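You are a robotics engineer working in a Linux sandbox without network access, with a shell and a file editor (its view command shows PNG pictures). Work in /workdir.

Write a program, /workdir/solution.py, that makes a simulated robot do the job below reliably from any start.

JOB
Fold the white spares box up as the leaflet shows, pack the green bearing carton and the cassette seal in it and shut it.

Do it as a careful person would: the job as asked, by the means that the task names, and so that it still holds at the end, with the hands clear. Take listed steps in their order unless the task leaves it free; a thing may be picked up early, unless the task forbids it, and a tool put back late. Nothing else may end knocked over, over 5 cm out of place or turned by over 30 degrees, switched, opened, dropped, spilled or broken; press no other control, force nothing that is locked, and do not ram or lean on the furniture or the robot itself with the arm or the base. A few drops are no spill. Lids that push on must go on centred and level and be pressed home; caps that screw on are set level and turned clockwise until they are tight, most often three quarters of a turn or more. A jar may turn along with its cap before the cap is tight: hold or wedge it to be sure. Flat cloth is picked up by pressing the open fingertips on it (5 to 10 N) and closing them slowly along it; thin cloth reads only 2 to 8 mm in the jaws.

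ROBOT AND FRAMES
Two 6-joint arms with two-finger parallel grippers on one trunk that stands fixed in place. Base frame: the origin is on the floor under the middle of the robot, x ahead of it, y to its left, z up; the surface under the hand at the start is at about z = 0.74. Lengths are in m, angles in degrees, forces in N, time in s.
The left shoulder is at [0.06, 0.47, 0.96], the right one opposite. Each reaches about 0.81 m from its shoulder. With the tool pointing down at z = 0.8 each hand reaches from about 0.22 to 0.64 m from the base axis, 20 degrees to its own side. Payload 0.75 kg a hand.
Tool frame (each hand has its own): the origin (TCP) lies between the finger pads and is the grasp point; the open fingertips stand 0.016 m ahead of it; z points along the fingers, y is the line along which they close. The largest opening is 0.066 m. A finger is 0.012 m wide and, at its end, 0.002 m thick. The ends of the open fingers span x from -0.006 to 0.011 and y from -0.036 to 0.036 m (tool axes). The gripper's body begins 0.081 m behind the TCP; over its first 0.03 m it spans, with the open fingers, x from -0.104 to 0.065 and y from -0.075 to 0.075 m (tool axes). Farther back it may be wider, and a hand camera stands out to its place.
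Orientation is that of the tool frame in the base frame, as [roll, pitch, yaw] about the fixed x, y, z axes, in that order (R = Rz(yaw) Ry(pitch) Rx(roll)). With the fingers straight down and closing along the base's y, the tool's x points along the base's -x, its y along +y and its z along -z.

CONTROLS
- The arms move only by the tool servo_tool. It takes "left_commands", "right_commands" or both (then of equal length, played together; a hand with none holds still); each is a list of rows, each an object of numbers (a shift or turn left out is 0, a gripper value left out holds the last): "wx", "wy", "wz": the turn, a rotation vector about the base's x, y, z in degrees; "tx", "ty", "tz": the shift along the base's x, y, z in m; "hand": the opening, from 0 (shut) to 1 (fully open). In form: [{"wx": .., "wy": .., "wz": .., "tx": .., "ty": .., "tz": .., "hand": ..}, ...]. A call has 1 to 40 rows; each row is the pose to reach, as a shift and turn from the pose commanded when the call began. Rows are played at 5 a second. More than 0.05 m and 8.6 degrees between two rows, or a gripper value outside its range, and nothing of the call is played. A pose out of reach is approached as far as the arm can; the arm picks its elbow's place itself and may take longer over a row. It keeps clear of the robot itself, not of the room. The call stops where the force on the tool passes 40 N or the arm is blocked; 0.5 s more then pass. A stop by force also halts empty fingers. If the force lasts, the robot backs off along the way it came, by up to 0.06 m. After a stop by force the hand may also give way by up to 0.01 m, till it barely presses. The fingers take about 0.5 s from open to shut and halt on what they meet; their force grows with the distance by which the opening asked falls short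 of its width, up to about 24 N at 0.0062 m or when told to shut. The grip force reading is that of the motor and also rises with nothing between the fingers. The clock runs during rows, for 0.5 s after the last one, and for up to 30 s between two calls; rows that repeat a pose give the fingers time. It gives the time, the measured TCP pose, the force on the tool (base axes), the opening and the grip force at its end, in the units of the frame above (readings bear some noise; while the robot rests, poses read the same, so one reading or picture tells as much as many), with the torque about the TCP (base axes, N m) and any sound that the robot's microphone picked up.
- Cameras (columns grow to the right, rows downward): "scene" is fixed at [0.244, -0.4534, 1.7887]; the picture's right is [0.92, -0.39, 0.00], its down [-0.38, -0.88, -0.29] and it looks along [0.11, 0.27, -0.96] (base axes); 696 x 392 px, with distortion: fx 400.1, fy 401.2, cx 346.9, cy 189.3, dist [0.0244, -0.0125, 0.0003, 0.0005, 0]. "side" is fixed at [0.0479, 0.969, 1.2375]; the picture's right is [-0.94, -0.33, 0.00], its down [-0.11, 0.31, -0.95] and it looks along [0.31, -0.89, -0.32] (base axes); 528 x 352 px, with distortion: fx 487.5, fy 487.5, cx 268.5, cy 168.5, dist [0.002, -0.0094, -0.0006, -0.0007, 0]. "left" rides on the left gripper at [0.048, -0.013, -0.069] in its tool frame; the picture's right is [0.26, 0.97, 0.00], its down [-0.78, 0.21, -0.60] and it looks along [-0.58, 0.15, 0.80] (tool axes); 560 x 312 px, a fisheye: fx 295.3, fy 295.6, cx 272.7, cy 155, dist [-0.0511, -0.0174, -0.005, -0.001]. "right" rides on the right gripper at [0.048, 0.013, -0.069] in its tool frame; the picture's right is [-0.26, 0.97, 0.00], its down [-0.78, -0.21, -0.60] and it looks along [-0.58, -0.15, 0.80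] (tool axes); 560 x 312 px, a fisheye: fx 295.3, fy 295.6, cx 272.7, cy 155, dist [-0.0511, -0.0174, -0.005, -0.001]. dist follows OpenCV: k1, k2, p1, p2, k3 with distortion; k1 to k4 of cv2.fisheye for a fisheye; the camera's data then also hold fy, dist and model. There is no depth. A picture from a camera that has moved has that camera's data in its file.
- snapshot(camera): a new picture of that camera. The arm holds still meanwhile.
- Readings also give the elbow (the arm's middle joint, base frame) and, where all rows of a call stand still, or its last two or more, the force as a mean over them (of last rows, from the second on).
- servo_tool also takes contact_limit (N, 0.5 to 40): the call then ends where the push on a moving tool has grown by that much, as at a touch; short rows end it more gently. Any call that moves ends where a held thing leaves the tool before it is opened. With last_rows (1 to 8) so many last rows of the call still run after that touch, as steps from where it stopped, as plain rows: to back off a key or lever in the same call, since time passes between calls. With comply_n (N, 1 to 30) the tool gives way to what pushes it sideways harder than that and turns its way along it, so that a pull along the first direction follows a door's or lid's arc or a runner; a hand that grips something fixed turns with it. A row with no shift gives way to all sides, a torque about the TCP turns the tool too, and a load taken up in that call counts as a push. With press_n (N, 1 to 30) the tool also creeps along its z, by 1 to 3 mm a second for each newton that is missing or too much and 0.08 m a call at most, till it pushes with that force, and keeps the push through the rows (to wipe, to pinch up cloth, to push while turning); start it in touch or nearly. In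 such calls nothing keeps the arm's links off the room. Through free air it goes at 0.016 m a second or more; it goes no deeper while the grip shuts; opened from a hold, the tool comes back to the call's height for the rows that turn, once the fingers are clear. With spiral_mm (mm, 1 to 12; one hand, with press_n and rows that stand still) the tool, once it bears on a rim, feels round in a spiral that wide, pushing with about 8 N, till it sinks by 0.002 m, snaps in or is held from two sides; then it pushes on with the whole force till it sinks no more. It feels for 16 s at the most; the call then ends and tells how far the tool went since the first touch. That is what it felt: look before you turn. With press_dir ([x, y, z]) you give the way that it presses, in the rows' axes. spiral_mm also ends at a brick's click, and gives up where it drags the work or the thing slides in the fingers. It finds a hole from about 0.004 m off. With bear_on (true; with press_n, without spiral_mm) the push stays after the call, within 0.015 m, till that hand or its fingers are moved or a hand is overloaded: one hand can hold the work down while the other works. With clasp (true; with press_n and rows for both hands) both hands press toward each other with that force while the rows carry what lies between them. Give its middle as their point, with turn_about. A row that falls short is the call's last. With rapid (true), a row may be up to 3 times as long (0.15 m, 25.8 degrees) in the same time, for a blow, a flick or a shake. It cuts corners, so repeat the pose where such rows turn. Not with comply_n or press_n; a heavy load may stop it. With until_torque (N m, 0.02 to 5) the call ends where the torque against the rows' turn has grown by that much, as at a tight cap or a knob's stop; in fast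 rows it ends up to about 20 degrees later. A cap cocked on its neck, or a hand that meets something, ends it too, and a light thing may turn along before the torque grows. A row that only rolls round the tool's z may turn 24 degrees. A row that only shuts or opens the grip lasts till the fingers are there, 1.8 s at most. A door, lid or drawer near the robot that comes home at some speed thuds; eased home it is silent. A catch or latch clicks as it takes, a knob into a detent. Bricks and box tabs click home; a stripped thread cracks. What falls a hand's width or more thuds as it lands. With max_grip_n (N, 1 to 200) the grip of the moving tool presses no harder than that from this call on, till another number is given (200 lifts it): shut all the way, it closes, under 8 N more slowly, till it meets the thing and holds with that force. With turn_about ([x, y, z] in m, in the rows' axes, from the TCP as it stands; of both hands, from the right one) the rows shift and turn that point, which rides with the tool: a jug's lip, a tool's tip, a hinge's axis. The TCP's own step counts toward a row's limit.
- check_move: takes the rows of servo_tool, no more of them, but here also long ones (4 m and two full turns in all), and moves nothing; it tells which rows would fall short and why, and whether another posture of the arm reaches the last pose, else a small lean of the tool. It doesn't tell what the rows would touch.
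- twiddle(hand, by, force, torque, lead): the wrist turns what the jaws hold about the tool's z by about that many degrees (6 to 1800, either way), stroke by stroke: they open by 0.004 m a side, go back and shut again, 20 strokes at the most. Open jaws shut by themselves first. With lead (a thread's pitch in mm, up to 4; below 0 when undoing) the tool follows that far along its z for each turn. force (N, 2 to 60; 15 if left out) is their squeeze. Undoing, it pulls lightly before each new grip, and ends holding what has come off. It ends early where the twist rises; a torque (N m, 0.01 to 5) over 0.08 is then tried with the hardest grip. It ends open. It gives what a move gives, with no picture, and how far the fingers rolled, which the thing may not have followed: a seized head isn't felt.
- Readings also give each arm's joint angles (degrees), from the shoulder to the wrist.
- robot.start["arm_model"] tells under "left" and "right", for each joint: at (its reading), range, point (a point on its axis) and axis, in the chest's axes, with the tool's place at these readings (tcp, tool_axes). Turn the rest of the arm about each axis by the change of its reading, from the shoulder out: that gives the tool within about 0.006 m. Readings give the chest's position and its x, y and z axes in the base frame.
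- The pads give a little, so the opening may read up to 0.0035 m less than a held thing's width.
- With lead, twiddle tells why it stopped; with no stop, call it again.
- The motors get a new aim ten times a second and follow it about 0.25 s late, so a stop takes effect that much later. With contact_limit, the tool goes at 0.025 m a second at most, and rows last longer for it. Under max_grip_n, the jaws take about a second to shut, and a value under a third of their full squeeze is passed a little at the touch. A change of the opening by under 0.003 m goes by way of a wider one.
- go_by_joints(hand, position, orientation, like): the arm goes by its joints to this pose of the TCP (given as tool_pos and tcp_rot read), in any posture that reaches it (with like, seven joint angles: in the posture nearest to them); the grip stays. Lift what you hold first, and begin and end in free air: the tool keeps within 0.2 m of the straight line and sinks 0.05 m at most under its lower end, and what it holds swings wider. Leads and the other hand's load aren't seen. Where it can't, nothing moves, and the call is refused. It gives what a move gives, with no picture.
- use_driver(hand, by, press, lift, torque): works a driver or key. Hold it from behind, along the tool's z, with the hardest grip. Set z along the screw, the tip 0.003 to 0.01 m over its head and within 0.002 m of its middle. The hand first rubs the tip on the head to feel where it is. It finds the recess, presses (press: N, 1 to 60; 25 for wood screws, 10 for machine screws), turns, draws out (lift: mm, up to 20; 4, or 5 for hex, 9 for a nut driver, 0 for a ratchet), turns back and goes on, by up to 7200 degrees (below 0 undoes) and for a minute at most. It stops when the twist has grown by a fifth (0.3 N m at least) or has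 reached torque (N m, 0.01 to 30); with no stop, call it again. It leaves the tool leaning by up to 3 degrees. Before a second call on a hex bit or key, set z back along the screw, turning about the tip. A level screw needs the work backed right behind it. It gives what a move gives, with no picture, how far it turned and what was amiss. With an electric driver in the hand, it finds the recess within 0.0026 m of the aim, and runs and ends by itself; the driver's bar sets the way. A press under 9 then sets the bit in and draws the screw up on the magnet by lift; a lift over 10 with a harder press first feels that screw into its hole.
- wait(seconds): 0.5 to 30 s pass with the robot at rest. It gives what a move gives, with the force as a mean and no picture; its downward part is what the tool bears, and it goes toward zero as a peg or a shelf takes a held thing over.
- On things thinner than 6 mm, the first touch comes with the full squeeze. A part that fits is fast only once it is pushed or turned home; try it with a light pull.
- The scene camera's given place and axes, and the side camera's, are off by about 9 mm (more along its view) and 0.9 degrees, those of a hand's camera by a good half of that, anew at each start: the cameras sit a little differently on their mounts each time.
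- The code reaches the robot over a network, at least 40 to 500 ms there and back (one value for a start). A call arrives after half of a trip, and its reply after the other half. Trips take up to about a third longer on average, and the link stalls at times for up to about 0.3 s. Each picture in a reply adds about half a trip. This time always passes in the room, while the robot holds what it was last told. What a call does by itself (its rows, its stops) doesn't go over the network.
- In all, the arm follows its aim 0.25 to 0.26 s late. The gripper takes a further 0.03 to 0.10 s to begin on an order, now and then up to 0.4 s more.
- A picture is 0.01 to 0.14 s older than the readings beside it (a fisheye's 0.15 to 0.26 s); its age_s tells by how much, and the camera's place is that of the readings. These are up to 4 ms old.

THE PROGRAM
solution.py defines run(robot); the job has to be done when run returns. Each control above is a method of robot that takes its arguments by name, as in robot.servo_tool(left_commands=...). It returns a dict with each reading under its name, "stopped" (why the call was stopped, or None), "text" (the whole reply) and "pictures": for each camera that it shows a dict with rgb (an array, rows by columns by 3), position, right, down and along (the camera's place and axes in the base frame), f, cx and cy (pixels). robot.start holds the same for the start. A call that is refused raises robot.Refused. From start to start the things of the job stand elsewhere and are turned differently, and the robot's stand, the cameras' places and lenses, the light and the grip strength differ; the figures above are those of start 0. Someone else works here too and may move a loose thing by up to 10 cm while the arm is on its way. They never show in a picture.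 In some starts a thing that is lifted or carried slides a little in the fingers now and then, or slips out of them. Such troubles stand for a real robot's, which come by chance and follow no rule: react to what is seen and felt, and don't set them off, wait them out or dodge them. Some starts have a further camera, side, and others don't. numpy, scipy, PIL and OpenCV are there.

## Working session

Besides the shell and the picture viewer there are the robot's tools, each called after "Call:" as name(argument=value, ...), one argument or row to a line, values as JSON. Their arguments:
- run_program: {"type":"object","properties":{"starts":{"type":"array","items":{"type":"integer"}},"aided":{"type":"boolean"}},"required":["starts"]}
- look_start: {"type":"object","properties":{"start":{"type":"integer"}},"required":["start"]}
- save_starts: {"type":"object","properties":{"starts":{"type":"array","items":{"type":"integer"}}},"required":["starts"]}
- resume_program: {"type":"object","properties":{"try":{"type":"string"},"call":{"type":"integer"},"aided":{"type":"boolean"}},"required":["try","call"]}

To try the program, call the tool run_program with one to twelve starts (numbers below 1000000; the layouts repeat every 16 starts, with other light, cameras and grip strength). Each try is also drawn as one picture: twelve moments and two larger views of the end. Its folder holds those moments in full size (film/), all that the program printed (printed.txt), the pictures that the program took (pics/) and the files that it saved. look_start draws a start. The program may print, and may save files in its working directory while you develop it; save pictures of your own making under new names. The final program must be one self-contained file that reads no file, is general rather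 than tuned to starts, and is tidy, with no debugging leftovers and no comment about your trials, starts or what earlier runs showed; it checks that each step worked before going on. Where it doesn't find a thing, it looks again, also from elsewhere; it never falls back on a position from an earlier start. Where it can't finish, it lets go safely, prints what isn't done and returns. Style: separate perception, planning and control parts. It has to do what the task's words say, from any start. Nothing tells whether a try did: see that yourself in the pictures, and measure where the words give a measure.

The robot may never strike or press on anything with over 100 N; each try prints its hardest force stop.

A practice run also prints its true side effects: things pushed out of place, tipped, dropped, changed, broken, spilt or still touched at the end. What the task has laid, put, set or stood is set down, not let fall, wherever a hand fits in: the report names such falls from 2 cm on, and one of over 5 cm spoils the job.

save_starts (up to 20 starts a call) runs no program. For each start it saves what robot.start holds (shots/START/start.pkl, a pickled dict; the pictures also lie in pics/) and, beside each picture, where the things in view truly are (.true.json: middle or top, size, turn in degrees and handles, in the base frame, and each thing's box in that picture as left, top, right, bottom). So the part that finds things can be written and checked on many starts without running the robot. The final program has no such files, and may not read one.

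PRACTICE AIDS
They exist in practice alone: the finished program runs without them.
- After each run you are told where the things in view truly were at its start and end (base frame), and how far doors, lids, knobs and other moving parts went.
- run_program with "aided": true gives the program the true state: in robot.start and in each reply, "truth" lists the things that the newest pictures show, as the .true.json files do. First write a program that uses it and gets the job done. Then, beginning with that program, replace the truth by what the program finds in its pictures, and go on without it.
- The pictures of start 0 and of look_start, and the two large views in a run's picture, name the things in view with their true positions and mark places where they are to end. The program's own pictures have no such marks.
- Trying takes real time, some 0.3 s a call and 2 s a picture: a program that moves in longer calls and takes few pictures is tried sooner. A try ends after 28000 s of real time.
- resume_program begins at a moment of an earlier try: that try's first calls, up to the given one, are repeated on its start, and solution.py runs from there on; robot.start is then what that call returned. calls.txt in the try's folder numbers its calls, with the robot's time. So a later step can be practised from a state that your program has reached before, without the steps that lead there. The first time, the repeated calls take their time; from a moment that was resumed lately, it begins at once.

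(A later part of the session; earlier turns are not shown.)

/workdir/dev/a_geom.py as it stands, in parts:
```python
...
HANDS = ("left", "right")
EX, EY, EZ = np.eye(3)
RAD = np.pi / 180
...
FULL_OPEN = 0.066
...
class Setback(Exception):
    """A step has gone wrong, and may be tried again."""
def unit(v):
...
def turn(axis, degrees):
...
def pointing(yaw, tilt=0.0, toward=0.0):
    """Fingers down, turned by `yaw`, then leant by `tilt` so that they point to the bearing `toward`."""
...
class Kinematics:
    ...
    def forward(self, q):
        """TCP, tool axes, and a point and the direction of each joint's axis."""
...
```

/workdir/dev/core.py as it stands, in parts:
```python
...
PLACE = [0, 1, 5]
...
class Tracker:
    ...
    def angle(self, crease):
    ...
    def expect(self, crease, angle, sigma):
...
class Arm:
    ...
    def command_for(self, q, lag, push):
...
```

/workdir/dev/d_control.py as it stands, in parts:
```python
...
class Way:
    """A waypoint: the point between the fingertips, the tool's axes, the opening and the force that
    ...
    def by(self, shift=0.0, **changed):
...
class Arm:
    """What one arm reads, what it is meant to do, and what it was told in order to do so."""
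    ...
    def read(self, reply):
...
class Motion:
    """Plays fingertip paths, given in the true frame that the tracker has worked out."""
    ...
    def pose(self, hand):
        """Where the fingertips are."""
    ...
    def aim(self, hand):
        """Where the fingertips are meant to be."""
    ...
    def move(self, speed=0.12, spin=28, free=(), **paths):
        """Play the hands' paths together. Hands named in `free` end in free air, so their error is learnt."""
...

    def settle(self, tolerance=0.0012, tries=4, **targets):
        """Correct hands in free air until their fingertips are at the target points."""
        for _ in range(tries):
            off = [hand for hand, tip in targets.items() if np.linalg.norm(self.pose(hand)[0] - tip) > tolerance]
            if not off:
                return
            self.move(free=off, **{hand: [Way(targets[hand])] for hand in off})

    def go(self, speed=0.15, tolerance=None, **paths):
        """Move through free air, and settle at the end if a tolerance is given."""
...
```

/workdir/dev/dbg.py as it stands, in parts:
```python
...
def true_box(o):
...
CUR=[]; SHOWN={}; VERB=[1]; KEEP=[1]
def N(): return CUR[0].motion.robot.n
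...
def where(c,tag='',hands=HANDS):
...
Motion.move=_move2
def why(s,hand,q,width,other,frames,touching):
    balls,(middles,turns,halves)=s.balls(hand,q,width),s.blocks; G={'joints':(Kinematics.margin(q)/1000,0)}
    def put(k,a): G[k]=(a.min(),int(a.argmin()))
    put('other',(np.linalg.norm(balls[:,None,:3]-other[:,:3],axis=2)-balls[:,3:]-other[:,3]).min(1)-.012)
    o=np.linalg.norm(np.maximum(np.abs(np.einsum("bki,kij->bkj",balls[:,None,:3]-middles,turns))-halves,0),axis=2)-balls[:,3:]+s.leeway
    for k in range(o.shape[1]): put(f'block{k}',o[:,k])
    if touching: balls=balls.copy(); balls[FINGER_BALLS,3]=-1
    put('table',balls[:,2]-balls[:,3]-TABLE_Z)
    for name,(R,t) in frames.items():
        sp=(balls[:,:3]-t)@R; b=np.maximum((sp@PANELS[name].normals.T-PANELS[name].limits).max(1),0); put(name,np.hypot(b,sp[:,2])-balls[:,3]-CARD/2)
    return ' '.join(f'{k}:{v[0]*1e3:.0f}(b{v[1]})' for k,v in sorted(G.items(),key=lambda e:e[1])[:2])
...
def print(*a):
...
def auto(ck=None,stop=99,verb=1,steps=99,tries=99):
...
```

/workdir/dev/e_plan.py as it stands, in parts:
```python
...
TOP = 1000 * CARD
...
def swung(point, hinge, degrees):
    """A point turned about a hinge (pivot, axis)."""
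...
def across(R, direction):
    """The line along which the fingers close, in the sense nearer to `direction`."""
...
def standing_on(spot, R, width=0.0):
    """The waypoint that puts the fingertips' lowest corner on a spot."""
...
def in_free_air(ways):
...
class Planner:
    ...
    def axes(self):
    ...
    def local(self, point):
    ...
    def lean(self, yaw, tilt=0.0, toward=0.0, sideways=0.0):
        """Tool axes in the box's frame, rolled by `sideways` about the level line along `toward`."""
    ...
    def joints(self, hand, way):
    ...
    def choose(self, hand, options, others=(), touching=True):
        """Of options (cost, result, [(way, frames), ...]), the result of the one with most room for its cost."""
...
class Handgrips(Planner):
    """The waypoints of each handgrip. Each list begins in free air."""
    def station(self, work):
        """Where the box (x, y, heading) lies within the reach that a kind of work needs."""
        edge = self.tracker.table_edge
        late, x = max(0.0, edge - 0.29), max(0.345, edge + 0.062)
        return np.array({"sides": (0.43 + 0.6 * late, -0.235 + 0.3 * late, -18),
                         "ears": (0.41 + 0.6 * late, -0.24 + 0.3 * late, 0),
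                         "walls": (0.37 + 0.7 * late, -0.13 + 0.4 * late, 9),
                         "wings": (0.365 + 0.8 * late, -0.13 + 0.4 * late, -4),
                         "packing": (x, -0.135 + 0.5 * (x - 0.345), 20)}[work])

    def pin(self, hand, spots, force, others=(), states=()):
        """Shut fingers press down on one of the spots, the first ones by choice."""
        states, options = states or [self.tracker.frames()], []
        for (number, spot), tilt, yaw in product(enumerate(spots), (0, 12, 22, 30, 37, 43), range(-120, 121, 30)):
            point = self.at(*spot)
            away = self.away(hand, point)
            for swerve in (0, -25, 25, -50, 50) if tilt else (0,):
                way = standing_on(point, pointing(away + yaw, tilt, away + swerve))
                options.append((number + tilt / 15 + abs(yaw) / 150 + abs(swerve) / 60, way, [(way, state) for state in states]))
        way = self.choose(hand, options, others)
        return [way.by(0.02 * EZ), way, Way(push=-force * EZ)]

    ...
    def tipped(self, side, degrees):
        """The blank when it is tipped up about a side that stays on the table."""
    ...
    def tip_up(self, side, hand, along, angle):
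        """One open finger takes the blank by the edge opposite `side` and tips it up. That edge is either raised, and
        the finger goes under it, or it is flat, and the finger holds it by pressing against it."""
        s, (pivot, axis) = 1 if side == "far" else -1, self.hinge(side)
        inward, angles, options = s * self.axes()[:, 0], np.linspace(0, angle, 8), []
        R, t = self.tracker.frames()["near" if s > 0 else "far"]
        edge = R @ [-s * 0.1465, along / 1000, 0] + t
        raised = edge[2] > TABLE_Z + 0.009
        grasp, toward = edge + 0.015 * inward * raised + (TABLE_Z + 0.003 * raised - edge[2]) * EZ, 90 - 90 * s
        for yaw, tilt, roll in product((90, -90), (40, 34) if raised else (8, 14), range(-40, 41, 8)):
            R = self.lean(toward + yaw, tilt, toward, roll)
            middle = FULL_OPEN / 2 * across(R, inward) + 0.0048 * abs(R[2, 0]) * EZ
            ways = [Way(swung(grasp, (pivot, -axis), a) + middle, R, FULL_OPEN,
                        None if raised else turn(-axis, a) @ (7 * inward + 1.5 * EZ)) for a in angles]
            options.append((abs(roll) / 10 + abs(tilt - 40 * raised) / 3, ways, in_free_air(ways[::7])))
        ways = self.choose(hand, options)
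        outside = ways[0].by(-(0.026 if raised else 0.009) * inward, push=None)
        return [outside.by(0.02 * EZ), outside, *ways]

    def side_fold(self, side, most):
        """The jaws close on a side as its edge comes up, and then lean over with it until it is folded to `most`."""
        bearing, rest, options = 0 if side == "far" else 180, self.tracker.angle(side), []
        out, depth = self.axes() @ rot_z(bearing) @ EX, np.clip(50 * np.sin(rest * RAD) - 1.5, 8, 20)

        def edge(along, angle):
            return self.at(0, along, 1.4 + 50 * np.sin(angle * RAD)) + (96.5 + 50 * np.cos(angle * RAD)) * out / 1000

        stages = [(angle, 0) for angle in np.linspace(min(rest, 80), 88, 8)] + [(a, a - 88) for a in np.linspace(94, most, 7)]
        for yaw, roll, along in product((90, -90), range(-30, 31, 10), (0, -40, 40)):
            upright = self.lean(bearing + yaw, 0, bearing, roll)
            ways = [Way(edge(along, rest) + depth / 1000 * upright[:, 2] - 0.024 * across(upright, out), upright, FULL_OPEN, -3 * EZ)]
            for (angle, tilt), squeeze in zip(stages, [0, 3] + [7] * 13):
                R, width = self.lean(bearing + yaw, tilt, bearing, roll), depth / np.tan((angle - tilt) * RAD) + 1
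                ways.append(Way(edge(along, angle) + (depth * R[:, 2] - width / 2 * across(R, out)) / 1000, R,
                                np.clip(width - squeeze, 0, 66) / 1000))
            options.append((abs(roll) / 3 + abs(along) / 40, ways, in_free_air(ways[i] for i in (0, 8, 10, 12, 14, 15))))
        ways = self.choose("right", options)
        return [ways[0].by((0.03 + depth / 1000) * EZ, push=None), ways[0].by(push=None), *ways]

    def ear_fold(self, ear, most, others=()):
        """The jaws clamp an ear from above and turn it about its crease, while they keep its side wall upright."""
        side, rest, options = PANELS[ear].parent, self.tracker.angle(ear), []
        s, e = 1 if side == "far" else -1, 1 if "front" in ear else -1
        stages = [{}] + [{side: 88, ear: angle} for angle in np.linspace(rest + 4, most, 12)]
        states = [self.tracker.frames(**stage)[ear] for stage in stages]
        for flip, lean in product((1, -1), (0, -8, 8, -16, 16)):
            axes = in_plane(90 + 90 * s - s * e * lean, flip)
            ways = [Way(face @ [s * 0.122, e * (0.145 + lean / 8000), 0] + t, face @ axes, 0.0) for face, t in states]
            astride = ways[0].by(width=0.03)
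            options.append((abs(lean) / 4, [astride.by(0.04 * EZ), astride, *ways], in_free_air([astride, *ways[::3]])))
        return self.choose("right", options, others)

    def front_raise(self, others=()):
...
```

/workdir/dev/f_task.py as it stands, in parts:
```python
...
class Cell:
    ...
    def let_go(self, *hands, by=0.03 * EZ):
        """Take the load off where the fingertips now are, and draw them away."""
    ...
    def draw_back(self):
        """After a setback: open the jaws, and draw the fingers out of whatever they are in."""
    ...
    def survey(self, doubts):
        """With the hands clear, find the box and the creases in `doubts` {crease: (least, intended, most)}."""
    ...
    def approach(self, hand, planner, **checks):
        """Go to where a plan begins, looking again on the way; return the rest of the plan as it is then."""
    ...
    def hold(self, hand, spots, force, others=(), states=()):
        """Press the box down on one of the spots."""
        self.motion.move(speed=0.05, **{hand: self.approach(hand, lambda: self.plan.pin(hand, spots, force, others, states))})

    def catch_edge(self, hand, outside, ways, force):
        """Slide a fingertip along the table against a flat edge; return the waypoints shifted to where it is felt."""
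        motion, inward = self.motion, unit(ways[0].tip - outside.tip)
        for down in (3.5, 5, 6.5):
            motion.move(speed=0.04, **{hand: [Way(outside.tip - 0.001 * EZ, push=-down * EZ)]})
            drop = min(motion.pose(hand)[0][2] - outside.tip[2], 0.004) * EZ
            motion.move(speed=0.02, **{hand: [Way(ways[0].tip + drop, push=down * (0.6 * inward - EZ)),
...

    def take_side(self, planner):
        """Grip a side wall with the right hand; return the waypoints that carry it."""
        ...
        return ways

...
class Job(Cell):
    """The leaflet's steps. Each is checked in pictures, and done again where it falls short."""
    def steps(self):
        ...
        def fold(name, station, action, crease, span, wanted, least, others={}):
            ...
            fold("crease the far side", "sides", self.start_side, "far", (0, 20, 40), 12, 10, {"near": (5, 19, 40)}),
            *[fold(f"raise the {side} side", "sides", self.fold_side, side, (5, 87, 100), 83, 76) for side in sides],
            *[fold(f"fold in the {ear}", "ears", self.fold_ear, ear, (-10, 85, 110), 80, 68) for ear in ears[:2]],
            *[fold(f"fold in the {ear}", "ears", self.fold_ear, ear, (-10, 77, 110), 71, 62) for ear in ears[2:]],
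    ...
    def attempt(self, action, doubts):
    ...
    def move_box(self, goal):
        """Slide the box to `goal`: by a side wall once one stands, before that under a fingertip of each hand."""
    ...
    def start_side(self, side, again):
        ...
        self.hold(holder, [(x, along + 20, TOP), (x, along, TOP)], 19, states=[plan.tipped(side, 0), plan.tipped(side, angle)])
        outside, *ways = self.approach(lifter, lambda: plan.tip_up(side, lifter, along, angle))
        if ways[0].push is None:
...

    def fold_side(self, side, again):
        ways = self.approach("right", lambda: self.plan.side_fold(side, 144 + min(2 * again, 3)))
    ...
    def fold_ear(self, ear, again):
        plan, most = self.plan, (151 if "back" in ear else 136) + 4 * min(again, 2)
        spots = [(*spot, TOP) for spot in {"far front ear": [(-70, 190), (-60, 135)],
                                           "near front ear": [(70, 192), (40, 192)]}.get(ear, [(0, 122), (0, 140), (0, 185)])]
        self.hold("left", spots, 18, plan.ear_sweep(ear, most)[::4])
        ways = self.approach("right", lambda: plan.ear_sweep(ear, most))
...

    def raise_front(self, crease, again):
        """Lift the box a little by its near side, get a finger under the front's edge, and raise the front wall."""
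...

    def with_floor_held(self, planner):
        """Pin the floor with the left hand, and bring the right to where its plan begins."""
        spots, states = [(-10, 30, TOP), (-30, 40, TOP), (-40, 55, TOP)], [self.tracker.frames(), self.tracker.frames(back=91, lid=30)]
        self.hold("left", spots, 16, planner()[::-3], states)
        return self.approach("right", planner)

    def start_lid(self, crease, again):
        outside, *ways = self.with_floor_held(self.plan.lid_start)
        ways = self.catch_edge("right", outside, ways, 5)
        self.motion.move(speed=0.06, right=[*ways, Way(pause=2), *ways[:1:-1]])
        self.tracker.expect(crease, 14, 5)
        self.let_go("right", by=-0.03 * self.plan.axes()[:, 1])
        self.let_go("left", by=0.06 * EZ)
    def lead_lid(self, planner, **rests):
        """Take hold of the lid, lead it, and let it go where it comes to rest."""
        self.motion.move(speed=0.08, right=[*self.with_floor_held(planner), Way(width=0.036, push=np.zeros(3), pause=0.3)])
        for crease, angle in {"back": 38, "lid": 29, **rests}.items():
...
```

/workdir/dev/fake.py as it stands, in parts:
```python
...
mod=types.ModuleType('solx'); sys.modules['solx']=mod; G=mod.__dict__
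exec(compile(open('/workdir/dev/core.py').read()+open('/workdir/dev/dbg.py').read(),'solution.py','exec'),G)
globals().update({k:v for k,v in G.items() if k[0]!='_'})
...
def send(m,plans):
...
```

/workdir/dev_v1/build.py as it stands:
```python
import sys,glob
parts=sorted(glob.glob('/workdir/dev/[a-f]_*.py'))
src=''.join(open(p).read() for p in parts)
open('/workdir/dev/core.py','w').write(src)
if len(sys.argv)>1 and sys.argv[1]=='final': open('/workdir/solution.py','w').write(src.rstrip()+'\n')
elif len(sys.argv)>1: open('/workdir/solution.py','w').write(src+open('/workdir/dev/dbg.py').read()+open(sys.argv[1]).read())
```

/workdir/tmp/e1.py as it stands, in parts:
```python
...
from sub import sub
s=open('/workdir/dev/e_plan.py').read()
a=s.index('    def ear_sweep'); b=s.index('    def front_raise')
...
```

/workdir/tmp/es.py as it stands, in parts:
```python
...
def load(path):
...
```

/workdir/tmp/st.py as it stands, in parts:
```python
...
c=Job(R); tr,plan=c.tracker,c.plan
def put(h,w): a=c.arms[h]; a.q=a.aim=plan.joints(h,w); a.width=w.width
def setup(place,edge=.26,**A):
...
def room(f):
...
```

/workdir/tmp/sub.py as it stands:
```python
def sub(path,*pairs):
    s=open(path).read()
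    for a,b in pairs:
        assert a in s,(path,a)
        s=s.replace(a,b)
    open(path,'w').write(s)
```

```bash
cd /workdir; for s in 0 2; do echo "--- $s"; sed -e 's/  */ /g' runs/052_start$s/log.txt | cut -c1-170 | awk '/== 2/{f=1} /== 4/{f=0} f' | sed -e 's/ mv |//' -e 's/the force on the tool.*//'; done
```

```text
--- 0
== 2 raise the far side: call 167 t=536.10
 170 est s1.00/230 r1.00/66 box [ 432.4 -244.4 -17.1] err [ 0.4 1.6 -0.1] 0.1s
 175 r [97 0 37] e[-0.6 0.1 -2.3] F[-9 -4 1] w2 far=89 [431 -248 743 -17 1]
 176 r [98 1 38] e[ 0.1 0.9 -1.3] F[-7 -3 1] w30 far=85 [431 -248 742 -17 0]
 179 est s0.99/243 box [ 431.4 -246. -17. ] err [ 0.4 2. -0. ] far=87~0.7(0.95)T85 0.1s
== 3 raise the near side: call 180 t=585.60
 183 est s1.00/260 r0.91/80 box [ 431.2 -246.2 -17. ] err [ 0.2 1.8 -0. ] 0.1s
 ! 190 stopped in row 11 (right hand): 
setback: stopped in row 11 (right hand): 
 191 r [-115 -39 8] e[ 1.2 0.4 -0.8] F[-1 -1 3] w48 [437 -249 741 -18 0]
 194 est s0.99/245 box [ 437.2 -247.7 -17.7] err [0.2 1.3 0.3] near=26~1.6(0.97)T26 0.1s
 196 est s0.99/245 r0.88/176 box [ 437.3 -247.8 -17.7] err [0.3 1.2 0.3] near=25~0.8(0.98)T26 0.2s
 200 est s0.98/261 r0.92/74 box [ 437.2 -247.9 -17.7] err [0.2 1.1 0.3] 0.2s
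 207 r [-98 -3 31] e[-0.1 -2.9 -0.6] F[ 7 6 -1] w2 near=90 nbe=-11 nfe=-11 [436 -250 741 -18 0]
 208 r [-98 -3 31] e[-0.9 -3.1 -0.8] F[ 1 1 -4] w30 near=87 [436 -250 741 -18 0]
 211 est s0.79/278 box [ 435.6 -248.7 -18. ] err [-0.4 1.3 0. ] near=86~0.8(0.45)T87 nbe=0~0.3T-11 0.4s
 213 est s0.80/279 r0.82/238 box [ 435.4 -248.7 -18. ] err [-0.6 1.3 -0. ] near=86~0.5(0.64)T87 nbe=0~0.3T-11 0.6s
--- 2
== 2 raise the far side: call 104 t=282.90
 107 est s0.98/267 r1.00/65 box [ 433.6 -243.5 -19.5] err [7.6 4.5 0.5] 0.1s
 113 r [97 -1 37] e[-0. -0.9 -1.9] F[-9 -3 2] w2 far=90 fbe=-2 [427 -249 742 -20 0]
 114 r [98 -1 37] e[ 0.2 -0.9 -2.1] F[-6 -2 -1] w30 far=85 [427 -249 742 -20 0]
 117 est s0.96/308 box [ 435.1 -244.2 -19.7] err [8.1 4.8 0.3] far=87~1.0(0.85)T85 0.1s
== 3 raise the near side: call 118 t=328.00
 121 est s0.96/245 r0.92/78 box [ 434.8 -244.2 -19.8] err [7.8 4.8 0.2] 0.1s
 ! 124 stopped in row 9 (right hand): 
setback: stopped in row 9 (right hand): 
 125 r [-119 -40 6] e[ 0.9 -0.7 0.1] F[-1 0 1] w58 [428 -248 741 -21 0]
 128 est s0.96/308 box [ 435.1 -243.4 -20.2] err [7.1 4.6 0.8] near=22~1.4(0.89)T25 0.1s
 130 est s0.96/309 r0.87/185 box [ 434.8 -243.5 -20.2] err [6.8 4.5 0.8] near=22~1.0(0.93)T25 0.2s
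 134 est s0.97/248 r0.90/72 box [ 434.7 -243.7 -20.2] err [6.7 4.3 0.8] 0.1s
 139 r [-97 -1 32] e[ 0.8 -1.4 -1.7] F[ 7 6 -3] w2 near=90 nbe=-8 nfe=-7 [427 -248 741 -21 0]
 140 r [-97 -2 32] e[ 0.9 -1.7 -1.6] F[ 3 3 -6] w30 near=86 [427 -248 741 -21 0]
 143 est s0.83/379 box [ 434.2 -243.9 -20.7] err [7.2 4.1 0.3] near=84~0.7(0.60)T86 nbe=0~0.3T-8 0.4s
```

```bash
cd /workdir; cat > tmp/s5.py <<'E'
from st import *
flat=dict(far=0,near=0,front=0,rim=0,inner=0,far_front_ear=0,far_back_ear=0,near_front_ear=0,near_back_ear=0)
for place in ((.43,-.235,-18),(.46,-.22,-18),(.385,-.235,-5),(.385,-.26,-5),(.40,-.26,-10),(.43,-.27,-18)):
  for along in (65,20):
    setup(place,**flat)
    a,p=room(lambda:plan.pin('left',[(-111,along+20,TOP),(-111,along,TOP)],19,states=[plan.tipped('near',0),plan.tipped('near',42)]))
    if p: put('left',p[1])
    r,w=room(lambda:plan.tip_up('near','right',along,42))
    if w is None: print(place,along,a,r); continue
    R=plan.axes().T@w[2].R; q=plan.joints('right',w[2]); arm=c.arms['right']; inw=-plan.axes()[:,0]
    d=(arm.kin.forward(arm.command_for(q,np.zeros(6),inw))[0]-arm.kin.forward(arm.command_for(q,np.zeros(6),inw*0))[0])@plan.axes()*1e3
    print(place,along,a,r,'tilt',np.degrees(np.arcsin(-R[0,2])).round(),'roll',np.degrees(np.arcsin(R[1,2])).round(),q.round(),'mm/N',d.round(1))
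E
cd tmp; OMP_NUM_THREADS=1 python s5.py
```

```text
(0.43, -0.235, -18) 65 8 12 tilt 8.0 roll 16.0 [ 21.  65.  52.  20.  61. 118.] mm/N [-5.8  4.2 -0.2]
(0.43, -0.235, -18) 20 4 12 tilt 8.0 roll 8.0 [ 20.  63.  56.  13.  63. 121.] mm/N [-5.2  3.9 -0.3]
(0.46, -0.22, -18) 65 8 7 tilt 8.0 roll 24.0 [ 19.  70.  45.  28.  60. -67.] mm/N [-6.   4.5 -0.3]
(0.46, -0.22, -18) 20 4 12 tilt 8.0 roll 24.0 [ 15.  64.  56.  30.  57. 106.] mm/N [-5.1  3.8 -0.4]
(0.385, -0.235, -5) 65 10 12 tilt 8.0 roll 8.0 [ 29.  63.  55.  12.  65. 117.] mm/N [-4.6  3.8 -0.4]
(0.385, -0.235, -5) 20 4 12 tilt 8.0 roll -0.0 [ 27.  61.  58.   5.  67. 120.] mm/N [-4.2  3.5 -0.4]
(0.385, -0.26, -5) 65 8 12 tilt 8.0 roll -0.0 [ 29.  64.  53.   5.  70. 122.] mm/N [-4.5  3.8 -0.4]
(0.385, -0.26, -5) 20 0 12 tilt 8.0 roll -0.0 [ 25.  59.  63.   4.  65. 118.] mm/N [-3.8  3.2 -0.5]
(0.4, -0.26, -10) 65 7 12 tilt 8.0 roll 8.0 [ 24.  63.  56.  12.  64. 118.] mm/N [-4.7  3.8 -0.4]
(0.4, -0.26, -10) 20 1 12 tilt 8.0 roll -0.0 [ 23.  61.  59.   5.  67. 121.] mm/N [-4.2  3.5 -0.4]
(0.43, -0.27, -18) 65 4 12 tilt 8.0 roll 16.0 [ 17.  63.  57.  21.  59. 114.] mm/N [-5.1  3.8 -0.3]
(0.43, -0.27, -18) 20 -53 12 tilt 8.0 roll -0.0 [ 19.  64.  53.   5.  69. 125.] mm/N [-4.9  4.  -0.4]
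```

```bash
cd /workdir; cat > tmp/t10.py <<'E'
import sys; sys.path.insert(0,'/workdir/tmp'); sys.path.insert(0,'/workdir/dev')
from es import *
for s,n in ((2,121),(2,134),(0,183),(0,200),(11,138)):
    tr,cams,d,A,b=load(f'/workdir/runs/052_start{s}/es_{n:03d}.pkl')
    plan=Handgrips(tr.arms,tr); w=plan.side_fold('near',144)
    R=plan.axes().T@w[2].R
    print(s,n,'est near',round(tr.angle('near'),1),'true',A.get('near'),'z',R[:,2].round(2),'y',R[:,1].round(2),'tips',[plan.local(x.tip).round(1) for x in w[2:5]],[round(x.width*1e3) for x in w[2:5]],plan.joints('right',w[2]).round(),'now',tr.arms['right'].q.round(), (tr['box'][2]-b[2]))
E
python tmp/t10.py; sed -n 120,126p runs/052_start2/calls.txt | cut -c1-260
```

```text
2 121 est near 22.3 true 24.6 z [-0. -0. -1.] y [ 1. -0.  0.] tips [array([-118.8,  -40. ,    2.9]), array([-121. ,  -40. ,    2.9]), array([-124.4,  -40. ,   10.2])] [66, 44, 26] [ 43.  35. 113.  -3.  35. 149.] now [ 43.  24. 111.  -3.  48. 150.] -0.0006221892956504993
2 134 est near 21.9 true 24.8 z [-0. -0. -1.] y [ 1. -0.  0.] tips [array([-118.9,  -40. ,    2.9]), array([-121.1,  -40. ,    2.9]), array([-124.6,  -40. ,   10.3])] [66, 44, 26] [ 43.  35. 113.  -3.  35. 150.] now [ 46.  29. 103.  -3.  51. 153.] 0.0003771466240297672
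0 183 est near 25.4 true 25.5 z [ 0.  0. -1.] y [-1.  0.  0.] tips [array([-117.7,  -40. ,    2.9]), array([-120.2,  -40. ,    2.9]), array([-122.7,  -40. ,    9.7])] [66, 43, 27] [ 42.  34. 114.  -1.  32. -28.] now [ 42.  22. 113.  -2.  45. 152.] -0.0006066603407329785
0 200 est near 24.9 true 26.2 z [ 0.  0. -1.] y [-1.  0.  0.] tips [array([-117.9,  -40. ,    2.9]), array([-120.3,  -40. ,    2.9]), array([-123. ,  -40. ,    9.7])] [66, 43, 27] [ 41.  35. 113.  -1.  32. -28.] now [ 44.  28. 104.  -1.  48. 154.] 0.0003920444495738584
11 138 est near 22.1 true 23.1 z [-0. -0. -1.] y [ 1. -0.  0.] tips [array([-118.8,  -40. ,    2.9]), array([-121. ,  -40. ,    2.9]), array([-124.5,  -40. ,   10.2])] [66, 44, 26] [ 42.  35. 113.   1.  32. 151.] now [ 42.  23. 111.   1.  45. 151.] -0.0006978930989608445
120 334.3 s snapshot
121 334.5 s snapshot
122 335.9 s servo_tool
123 336.7 s servo_tool
124 339.1 s servo_tool
125 340.8 s servo_tool
126 342.6 s servo_tool
```

```bash
cd /workdir; cat > tmp/e2.py <<'E'
import sys; sys.path.insert(0,'/workdir/tmp')
from sub import sub
sub('/workdir/dev/e_plan.py',
('''        stages = [{}] + [{side: 88, ear: angle} for angle in np.linspace(rest + 4, most, 12)]
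''','''        stages = [{}] + [{side: 88, ear: angle} for angle in (*np.linspace(rest + 4, most, 12), *(most - np.array([20, 40, 58])))]
'''),
('''            options.append((abs(lean) / 4, [astride.by(0.04 * EZ), astride, *ways], in_free_air([astride, *ways[::3]])))
        return self.choose("right", options, others)
''','''            options.append((abs(lean + 8 * (e < 0)) / 4, [astride, *ways], in_free_air([astride, *ways[:13:3]])))
        astride, grip, *ways = self.choose("right", options, others)
        ways[11].pause = 4
        return [astride.by(0.04 * EZ), astride, grip.by(width=0.01, pause=0.3), grip.by(pause=0.5), *ways]
'''),
('np.clip(50 * np.sin(rest * RAD) - 1.5, 8, 20)','np.clip(50 * np.sin(rest * RAD) - 2.5, 8, 15)'),
('''        for yaw, tilt, roll in product((90, -90), (40, 34) if raised else (8, 14), range(-40, 41, 8)):
            R = self.lean(toward + yaw, tilt, toward, roll)
            middle = FULL_OPEN / 2 * across(R, inward) + 0.0048 * abs(R[2, 0]) * EZ
            ways = [Way(swung(grasp, (pivot, -axis), a) + middle, R, FULL_OPEN,
                        None if raised else turn(-axis, a) @ (7 * inward + 1.5 * EZ)) for a in angles]
            options.append((abs(roll) / 10 + abs(tilt - 40 * raised) / 3, ways, in_free_air(ways[::7])))
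''','''        for yaw, tilt, roll, last in product((90, -90), (40, 34, 28) if raised else (8, 14), range(-40, 41, 8), (0, 10, 20)):
            ways = []
            for a in angles:
                R = self.lean(toward + yaw, tilt + last * a / angle, toward, roll)
                middle = FULL_OPEN / 2 * across(R, inward) + 0.0048 * abs(R[2, 0]) * EZ
                ways.append(Way(swung(grasp, (pivot, -axis), a) + middle, R, FULL_OPEN,
                                None if raised else turn(-axis, a) @ (7 * inward + 1.5 * EZ)))
            options.append((abs(roll) / 10 + abs(tilt - 40 * raised) / 3 + last / 6, ways, in_free_air(ways[::7])))
'''))
s=open('/workdir/dev/f_task.py').read()
a=s.index('    def catch_edge'); b=s.index('    def take_side')
s=s[:a]+'''    def catch_edge(self, hand, outside, ways, down=7, speed=0.05):
        """Slide a fingertip along the table against a flat edge and lift that a little by friction. Return the
        waypoints, shifted to where the edge is felt, or None if the finger has slid over it."""
        motion, inward = self.motion, unit(ways[0].tip - outside.tip)
        motion.move(speed=0.04, **{hand: [Way(outside.tip - 0.001 * EZ, push=-down * EZ)]})
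        drop = min(motion.pose(hand)[0][2] - outside.tip[2], 0.004) * EZ
        motion.move(speed=0.02, **{hand: [Way(ways[0].tip + drop, push=down * (0.6 * inward - EZ)),
                                          Way(push=ways[0].push * [1, 1, 0] + inward - down * EZ)]})
        shift = motion.pose(hand)[0] - ways[0].tip
        if shift @ inward < 0.01:
            ways = [way.by(shift + max(-0.002 - shift @ inward, 0) * inward) for way in ways]
            motion.move(speed=speed, **{hand: ways[:3]})
            if (motion.pose(hand)[0] - ways[2].tip) @ inward < 0.012:
                return ways
        self.let_go(hand, by=0.015 * EZ)
        return None

    def lift_edge(self, hand, planner):
        """Get a finger under or against an edge, and lift it the first stretch; return all waypoints."""
        for _ in range(7):
            outside, *ways = self.approach(hand, planner)
            if ways[0].push is None:
                self.motion.go(speed=0.05, tolerance=0.0015, **{hand: [outside]})
                self.motion.move(speed=0.05, **{hand: ways[:3]})
            else:
                ways = self.catch_edge(hand, outside, ways)
            if ways:
                return [outside, *ways]
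        raise Setback("the fingertip slides over the edge")

'''+s[b:]
a=s.index('        outside, *ways = self.approach(lifter, lambda: plan.tip_up'); b=s.index('    def fold_side')
s=s[:a]+'''        ways = self.lift_edge(lifter, lambda: plan.tip_up(side, lifter, along, angle))
        with suppress(Setback):
            motion.move(speed=0.05, **{lifter: [*ways[4:], Way(pause=6), *ways[7:2:-1]]})
        self.let_go(holder)
        below = [way.by(push=np.zeros(3)) for way in ways if way.tip[2] < motion.pose(lifter)[0][2] + 0.005]
        motion.move(speed=0.05, **{lifter: [*below[:0:-1], ways[0].by(push=np.zeros(3))]})
        self.let_go(lifter)

'''+s[b:]
a=s.index('        self.hold("left", spots, 18, plan.ear_sweep'); b=s.index('    def raise_front')
s=s[:a]+'''        self.hold("left", spots, 10, plan.ear_fold(ear, most)[1:16:3])
        ways = self.approach("right", lambda: plan.ear_fold(ear, most))
        self.motion.move(speed=0.07, right=[*ways, Way(width=0.024, pause=0.3)])
        self.tracker.expect(ear, most - 60, 8)
        self.let_go(*HANDS, by=0.05 * EZ)

'''+s[b:]
open('/workdir/dev/f_task.py','w').write(s)
sub('/workdir/dev/f_task.py',
('.get(ear, [(0, 122), (0, 140), (0, 185)])]','.get(ear, [(0, 185), (-40, 185), (0, 135)])]'),
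('''        self.motion.move(speed=0.05, **{hand: self.approach(hand, lambda: self.plan.pin(hand, spots, force, others, states))})
''','''        self.motion.move(speed=0.05, **{hand: self.approach(hand, lambda: self.plan.pin(hand, spots, force, others, states))})
        self.motion.ease(hand)
'''),
('''    def with_floor_held(self, planner):
        """Pin the floor with the left hand, and bring the right to where its plan begins."""
''','''    def hold_floor(self, planner):
        """Pin the floor with the left hand, out of the way of the right hand's plan."""
'''),
('''        return self.approach("right", planner)

    def start_lid(self, crease, again):
        outside, *ways = self.with_floor_held(self.plan.lid_start)
        ways = self.catch_edge("right", outside, ways, 5)
        self.motion.move(speed=0.06, right=[*ways, Way(pause=2), *ways[:1:-1]])
''','''
    def start_lid(self, crease, again):
        self.hold_floor(self.plan.lid_start)
        ways = self.lift_edge("right", self.plan.lid_start)
        self.motion.move(speed=0.06, right=[*ways[4:], Way(pause=2), *ways[:2:-1]])
'''),
('''        self.motion.move(speed=0.08, right=[*self.with_floor_held(planner), Way(width=0.036''','''        self.hold_floor(planner)
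        self.motion.move(speed=0.08, right=[*self.approach("right", planner), Way(width=0.036'''),
('''            *[fold(f"raise the {side} side", "sides", self.fold_side, side, (5, 87, 100), 83, 76) for side in sides],
''','''            *[fold(f"raise the {side} side", "sides", self.fold_side, side, (5, 87, 100), 83, 76,
                   {ear: (-20, -1, 5) for ear in ears if side in ear}) for side in sides],
'''))
sub('/workdir/dev/d_control.py',
('''    def settle(self''','''    def ease(self, hand):
        """Let friction hold a pressing arm without the motors straining against it."""
        arm = self.arms[hand]
        self.send({hand: [(arm.aim, 0 * arm.lag, arm.aim_width, arm.push,
                           arm.kin.forward(arm.command_for(arm.aim, 0 * arm.lag, arm.push))[:2])]})

    def settle(self'''))
sub('/workdir/dev/dbg.py',
('''def why(''','''_learn=Arm.learn; LAGS=[]; _send=Motion.send
def _learn2(s,before):
    t0=s.told; ad=s.adrift; _learn(s,before)
    LAGS.append((s.hand,N() if CUR else 0,ad,before,s.q.copy(),s.aim.copy(),s.lag.copy(),t0,s.told))
    if CUR and os.path.exists('log.txt'): pickle.dump(LAGS,open('lags.pkl','wb'))
Arm.learn=_learn2
def why('''))
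E
python tmp/e2.py; python dev/build.py; cat dev/fake.py; cat > tmp/x.py <<'E'
_ss=Job.start_side; DONE=[]
SETS=[('A',3.5,7,0,.05),('B',7,7,4,.05),('C',7,7,0,.05),('D',7,4,4,.05),('E',7,7,8,.05),('F',7,7,4,.12),('G',7,10,0,.05),('H',7,4,0,.05)]
def _ss2(s,side,again):
    plan,motion=s.plan,s.motion
    if not DONE:
        DONE.append(1); pin=lambda: s.hold('left',[(-111,85,TOP),(-111,65,TOP)],19,states=[plan.tipped(side,0),plan.tipped(side,42)])
        pin(); where(s,'eased',['left'])
        for name,down,f,bias,speed in SETS:
            try:
                outside,*ways=s.approach('right',lambda:plan.tip_up(side,'right',65,42))
                rad=unit((s.arms['right'].kin.shoulder-ways[0].tip)*[1,1,0])
                ways=[w.by(push=(w.push-1.5*EZ)*f/7+1.5*EZ+bias*rad) for w in ways]
                r=s.catch_edge('right',outside,ways,down,speed); b=true_box(motion.reply)
                print('TRIAL',name,'held' if r else 'slipped','tilt',b[4])
                if r:
                    motion.move(speed=.05,right=[r[1],r[0].by(push=np.zeros(3)),outside]); s.let_go('right')
            except Setback as e:
                print('TRIAL',name,'setback',str(e)[:50]); s.draw_back(); s.survey({}); pin()
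        s.let_go('left'); s.survey({})
        goal=plan.station('sides')
        if (np.abs(s.tracker.x[PLACE]-goal)>(.014,.014,5)).any(): s.attempt(lambda:s.move_box(goal),{})
    _ss(s,side,again)
Job.start_side=_ss2
run=auto(verb=1,tries=3)
E
OMP_NUM_THREADS=1 python dev/fake.py 13 4 2>&1 | tail -30
```

```text
"""Kinematic stand-in for the robot: checks all plans offline on layouts. usage: fake.py starts..."""
import sys,pickle,json,glob,numpy as np,os,types,time
os.chdir('/workdir/tmp')
mod=types.ModuleType('solx'); sys.modules['solx']=mod; G=mod.__dict__
exec(compile(open('/workdir/dev/core.py').read()+open('/workdir/dev/dbg.py').read(),'solution.py','exec'),G)
globals().update({k:v for k,v in G.items() if k[0]!='_'})
class Fake:
    class Refused(Exception): pass
    def __init__(s,n): s.start=pickle.load(open(f'/workdir/shots/{n}/start.pkl','rb')); s.rep={k:v for k,v in s.start.items() if k!='truth'}; s.rep['text']=''; s.rep['stopped']=None
def call(m,name,**k): return m.robot.r.rep
def send(m,plans):
    m.robot.n+=1; m.rows=getattr(m,'rows',0)+max(map(len,plans.values()))
    for h,p in plans.items():
        a=m.arms[h]; a.aim,a.lag,a.aim_width,a.push,a.told=p[-1]; a.q=a.aim.copy(); a.width=a.aim_width
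        if a.width==0 and getattr(CUR[0],'now',None) and h=='left': a.width=CUR[0].now.size
        if h=='left' and abs(a.width-.010)<1e-6: m.clicks=2
Motion.call=call; Motion.send=send; Motion.move=G['_move']; G['save']=lambda *a:None
def survey(c,doubts):
    c.park()
    if not c.failed:
        for k,v in doubts.items(): c.tracker.expect(k,v[1],1)
    if doubts: c.travel('right',c.plan.view_of(next(iter(doubts)),[])); c.park()
    c.now=None; c.furnish()
def attempt(c,action,doubts):
    c.failed=False
    try: action()
    except Setback as e: print('   SETBACK',e); c.draw_back()
    c.survey(doubts)
def find_item(c,item): c.now=item
Job.survey=survey; Job.attempt=attempt; Cell.peek=lambda *a,**k:None; Cell.find_item=find_item; Cell.picture=lambda c,n:None; Item.find=lambda *a:True
def co(c,step):
    goal=c.plan.station(step.station); print('  -',step.name) if os.environ.get('V') else None
    if (np.abs(c.tracker.x[PLACE]-goal)>(.014,.014,5)).any(): c.attempt(lambda:c.move_box(goal),{})
    c.attempt(lambda:step.action(0),step.doubts)
for n in map(int,sys.argv[1:]):
    t=time.time(); rb=Fake(n); c=begin(rb); tr=c.tracker; T={}; SHOWN.clear(); VERB[0]=float(os.environ.get('ROOM',0.5))
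    for q in glob.glob(f'/workdir/shots/{n}/pics/*.true.json'):
        j=json.load(open(q)); T.update({t['name']:t for t in (j['things'] if isinstance(j,dict) else j)})
    cam=tr.take_in('scene',rb.start['pictures']['scene']); tr.table_edge=find_table_edge(cam)
    b=T['white spares box']; tr.x[PLACE]=*b['centre'][:2],wrap(b['yaw']-180)
    for it,k in((c.carton,'green bearing carton'),(c.seal,'cassette seal')): it.place=np.array([*T[k]['centre'][:2],T[k]['yaw']])
    c.tray=find_tray(cam)
    c.furnish(); print('layout',n,'edge',round(tr.table_edge,3))
    c.motion.go(**{h:[c.plan.park(h)] for h in HANDS})
    for step in c.steps(): co(c,step)
    print('   rows',c.motion.rows,'sim s',c.motion.rows/5,'cpu',round(time.time()-t))
layout 13 edge 0.336
        choose ear_fold right failed -55
          option 4 [  2.   2.   2. -51. -54. -55.] worst q [ 36.  82.  14.  -2. 102. 169.] tip [63. 63. 28.] joints:-5(b0) table:52(b8)
          option 9 [  2.   2.   2. -51. -54. -55.] worst q [ 36.  82.  14.  -2. 102. -11.] tip [63. 63. 28.] joints:-5(b0) table:52(b3)
   SETBACK the right hand finds no posture with enough room
        packing left room 1 tilt 23 to -57 br -57 tip [127. 167.   8.] joints:1(b0) far:1(b8) (0.1s)
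        front_stop left room 2 tilt 24 to -90 br 0 tip [  0. 133.  30.] flap:2(b4) joints:15(b0) (0.0s)
   rows 5129 sim s 1025.8 cpu 27
layout 4 edge 0.268
        pin right room -3 tilt 43 to 91 br 32 tip [ 85. 100.  60.] other:-3(b25) far:14(b3) (0.3s)
        packing left room -5 tilt 29 to -15 br -15 tip [304. 352.   9.] block4:-5(b9) joints:7(b0) (0.1s)
        front_stop left room 2 tilt 24 to -90 br 0 tip [  0. 133.  30.] flap:2(b4) joints:13(b0) (0.0s)
   rows 5372 sim s 1074.4 cpu 21
```

```bash
cd /workdir; cat > tmp/e3.py <<'E'
import sys; sys.path.insert(0,'/workdir/tmp')
from sub import sub
sub('/workdir/dev/e_plan.py',
('"ears": (0.41 + 0.6 * late, -0.24 + 0.3 * late, 0)','"ears": (0.405 + 0.25 * late, -0.245 - 0.2 * late, 80 * late)'),
('''            for swerve in (0, -25, 25, -50, 50) if tilt else (0,):
                way = standing_on(point, pointing(away + yaw, tilt, away + swerve))
                options.append((number + tilt / 15''','''            overhanging = point[0] < self.tracker.table_edge + 0.015
            for swerve in (0, -25, 25, -50, 50) if tilt else (0,):
                way = standing_on(point, pointing(away + yaw, tilt, away + swerve))
                options.append((20 * overhanging + number + tilt / 15'''))
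sub('/workdir/dev/f_task.py',('[(-70, 190), (-60, 135)]','[(-70, 190), (-60, 135), (-30, 190)]'))
E
python tmp/e3.py; python dev/build.py;  (OMP_NUM_THREADS=1 python dev/fake.py 13 2>&1 | tail -30) & (OMP_NUM_THREADS=1 python dev/fake.py 0 2>&1 | tail); wait; python dev/build.py tmp/x.py
```

```text
layout 0 edge 0.236
        pin right room -3 tilt 43 to 91 br 32 tip [ 85. 100.  60.] other:-3(b25) far:14(b3) (0.3s)
        front_stop left room 2 tilt 24 to -90 br 0 tip [  0. 133.  30.] flap:2(b4) joints:13(b0) (0.0s)
   rows 5332 sim s 1066.4 cpu 20
layout 13 edge 0.336
        packing left room 1 tilt 23 to -57 br -57 tip [127. 167.   8.] joints:1(b0) far:1(b8) (0.1s)
        front_stop left room 2 tilt 24 to -90 br 0 tip [  0. 133.  30.] flap:2(b4) joints:15(b0) (0.0s)
   rows 5334 sim s 1066.8 cpu 21
```

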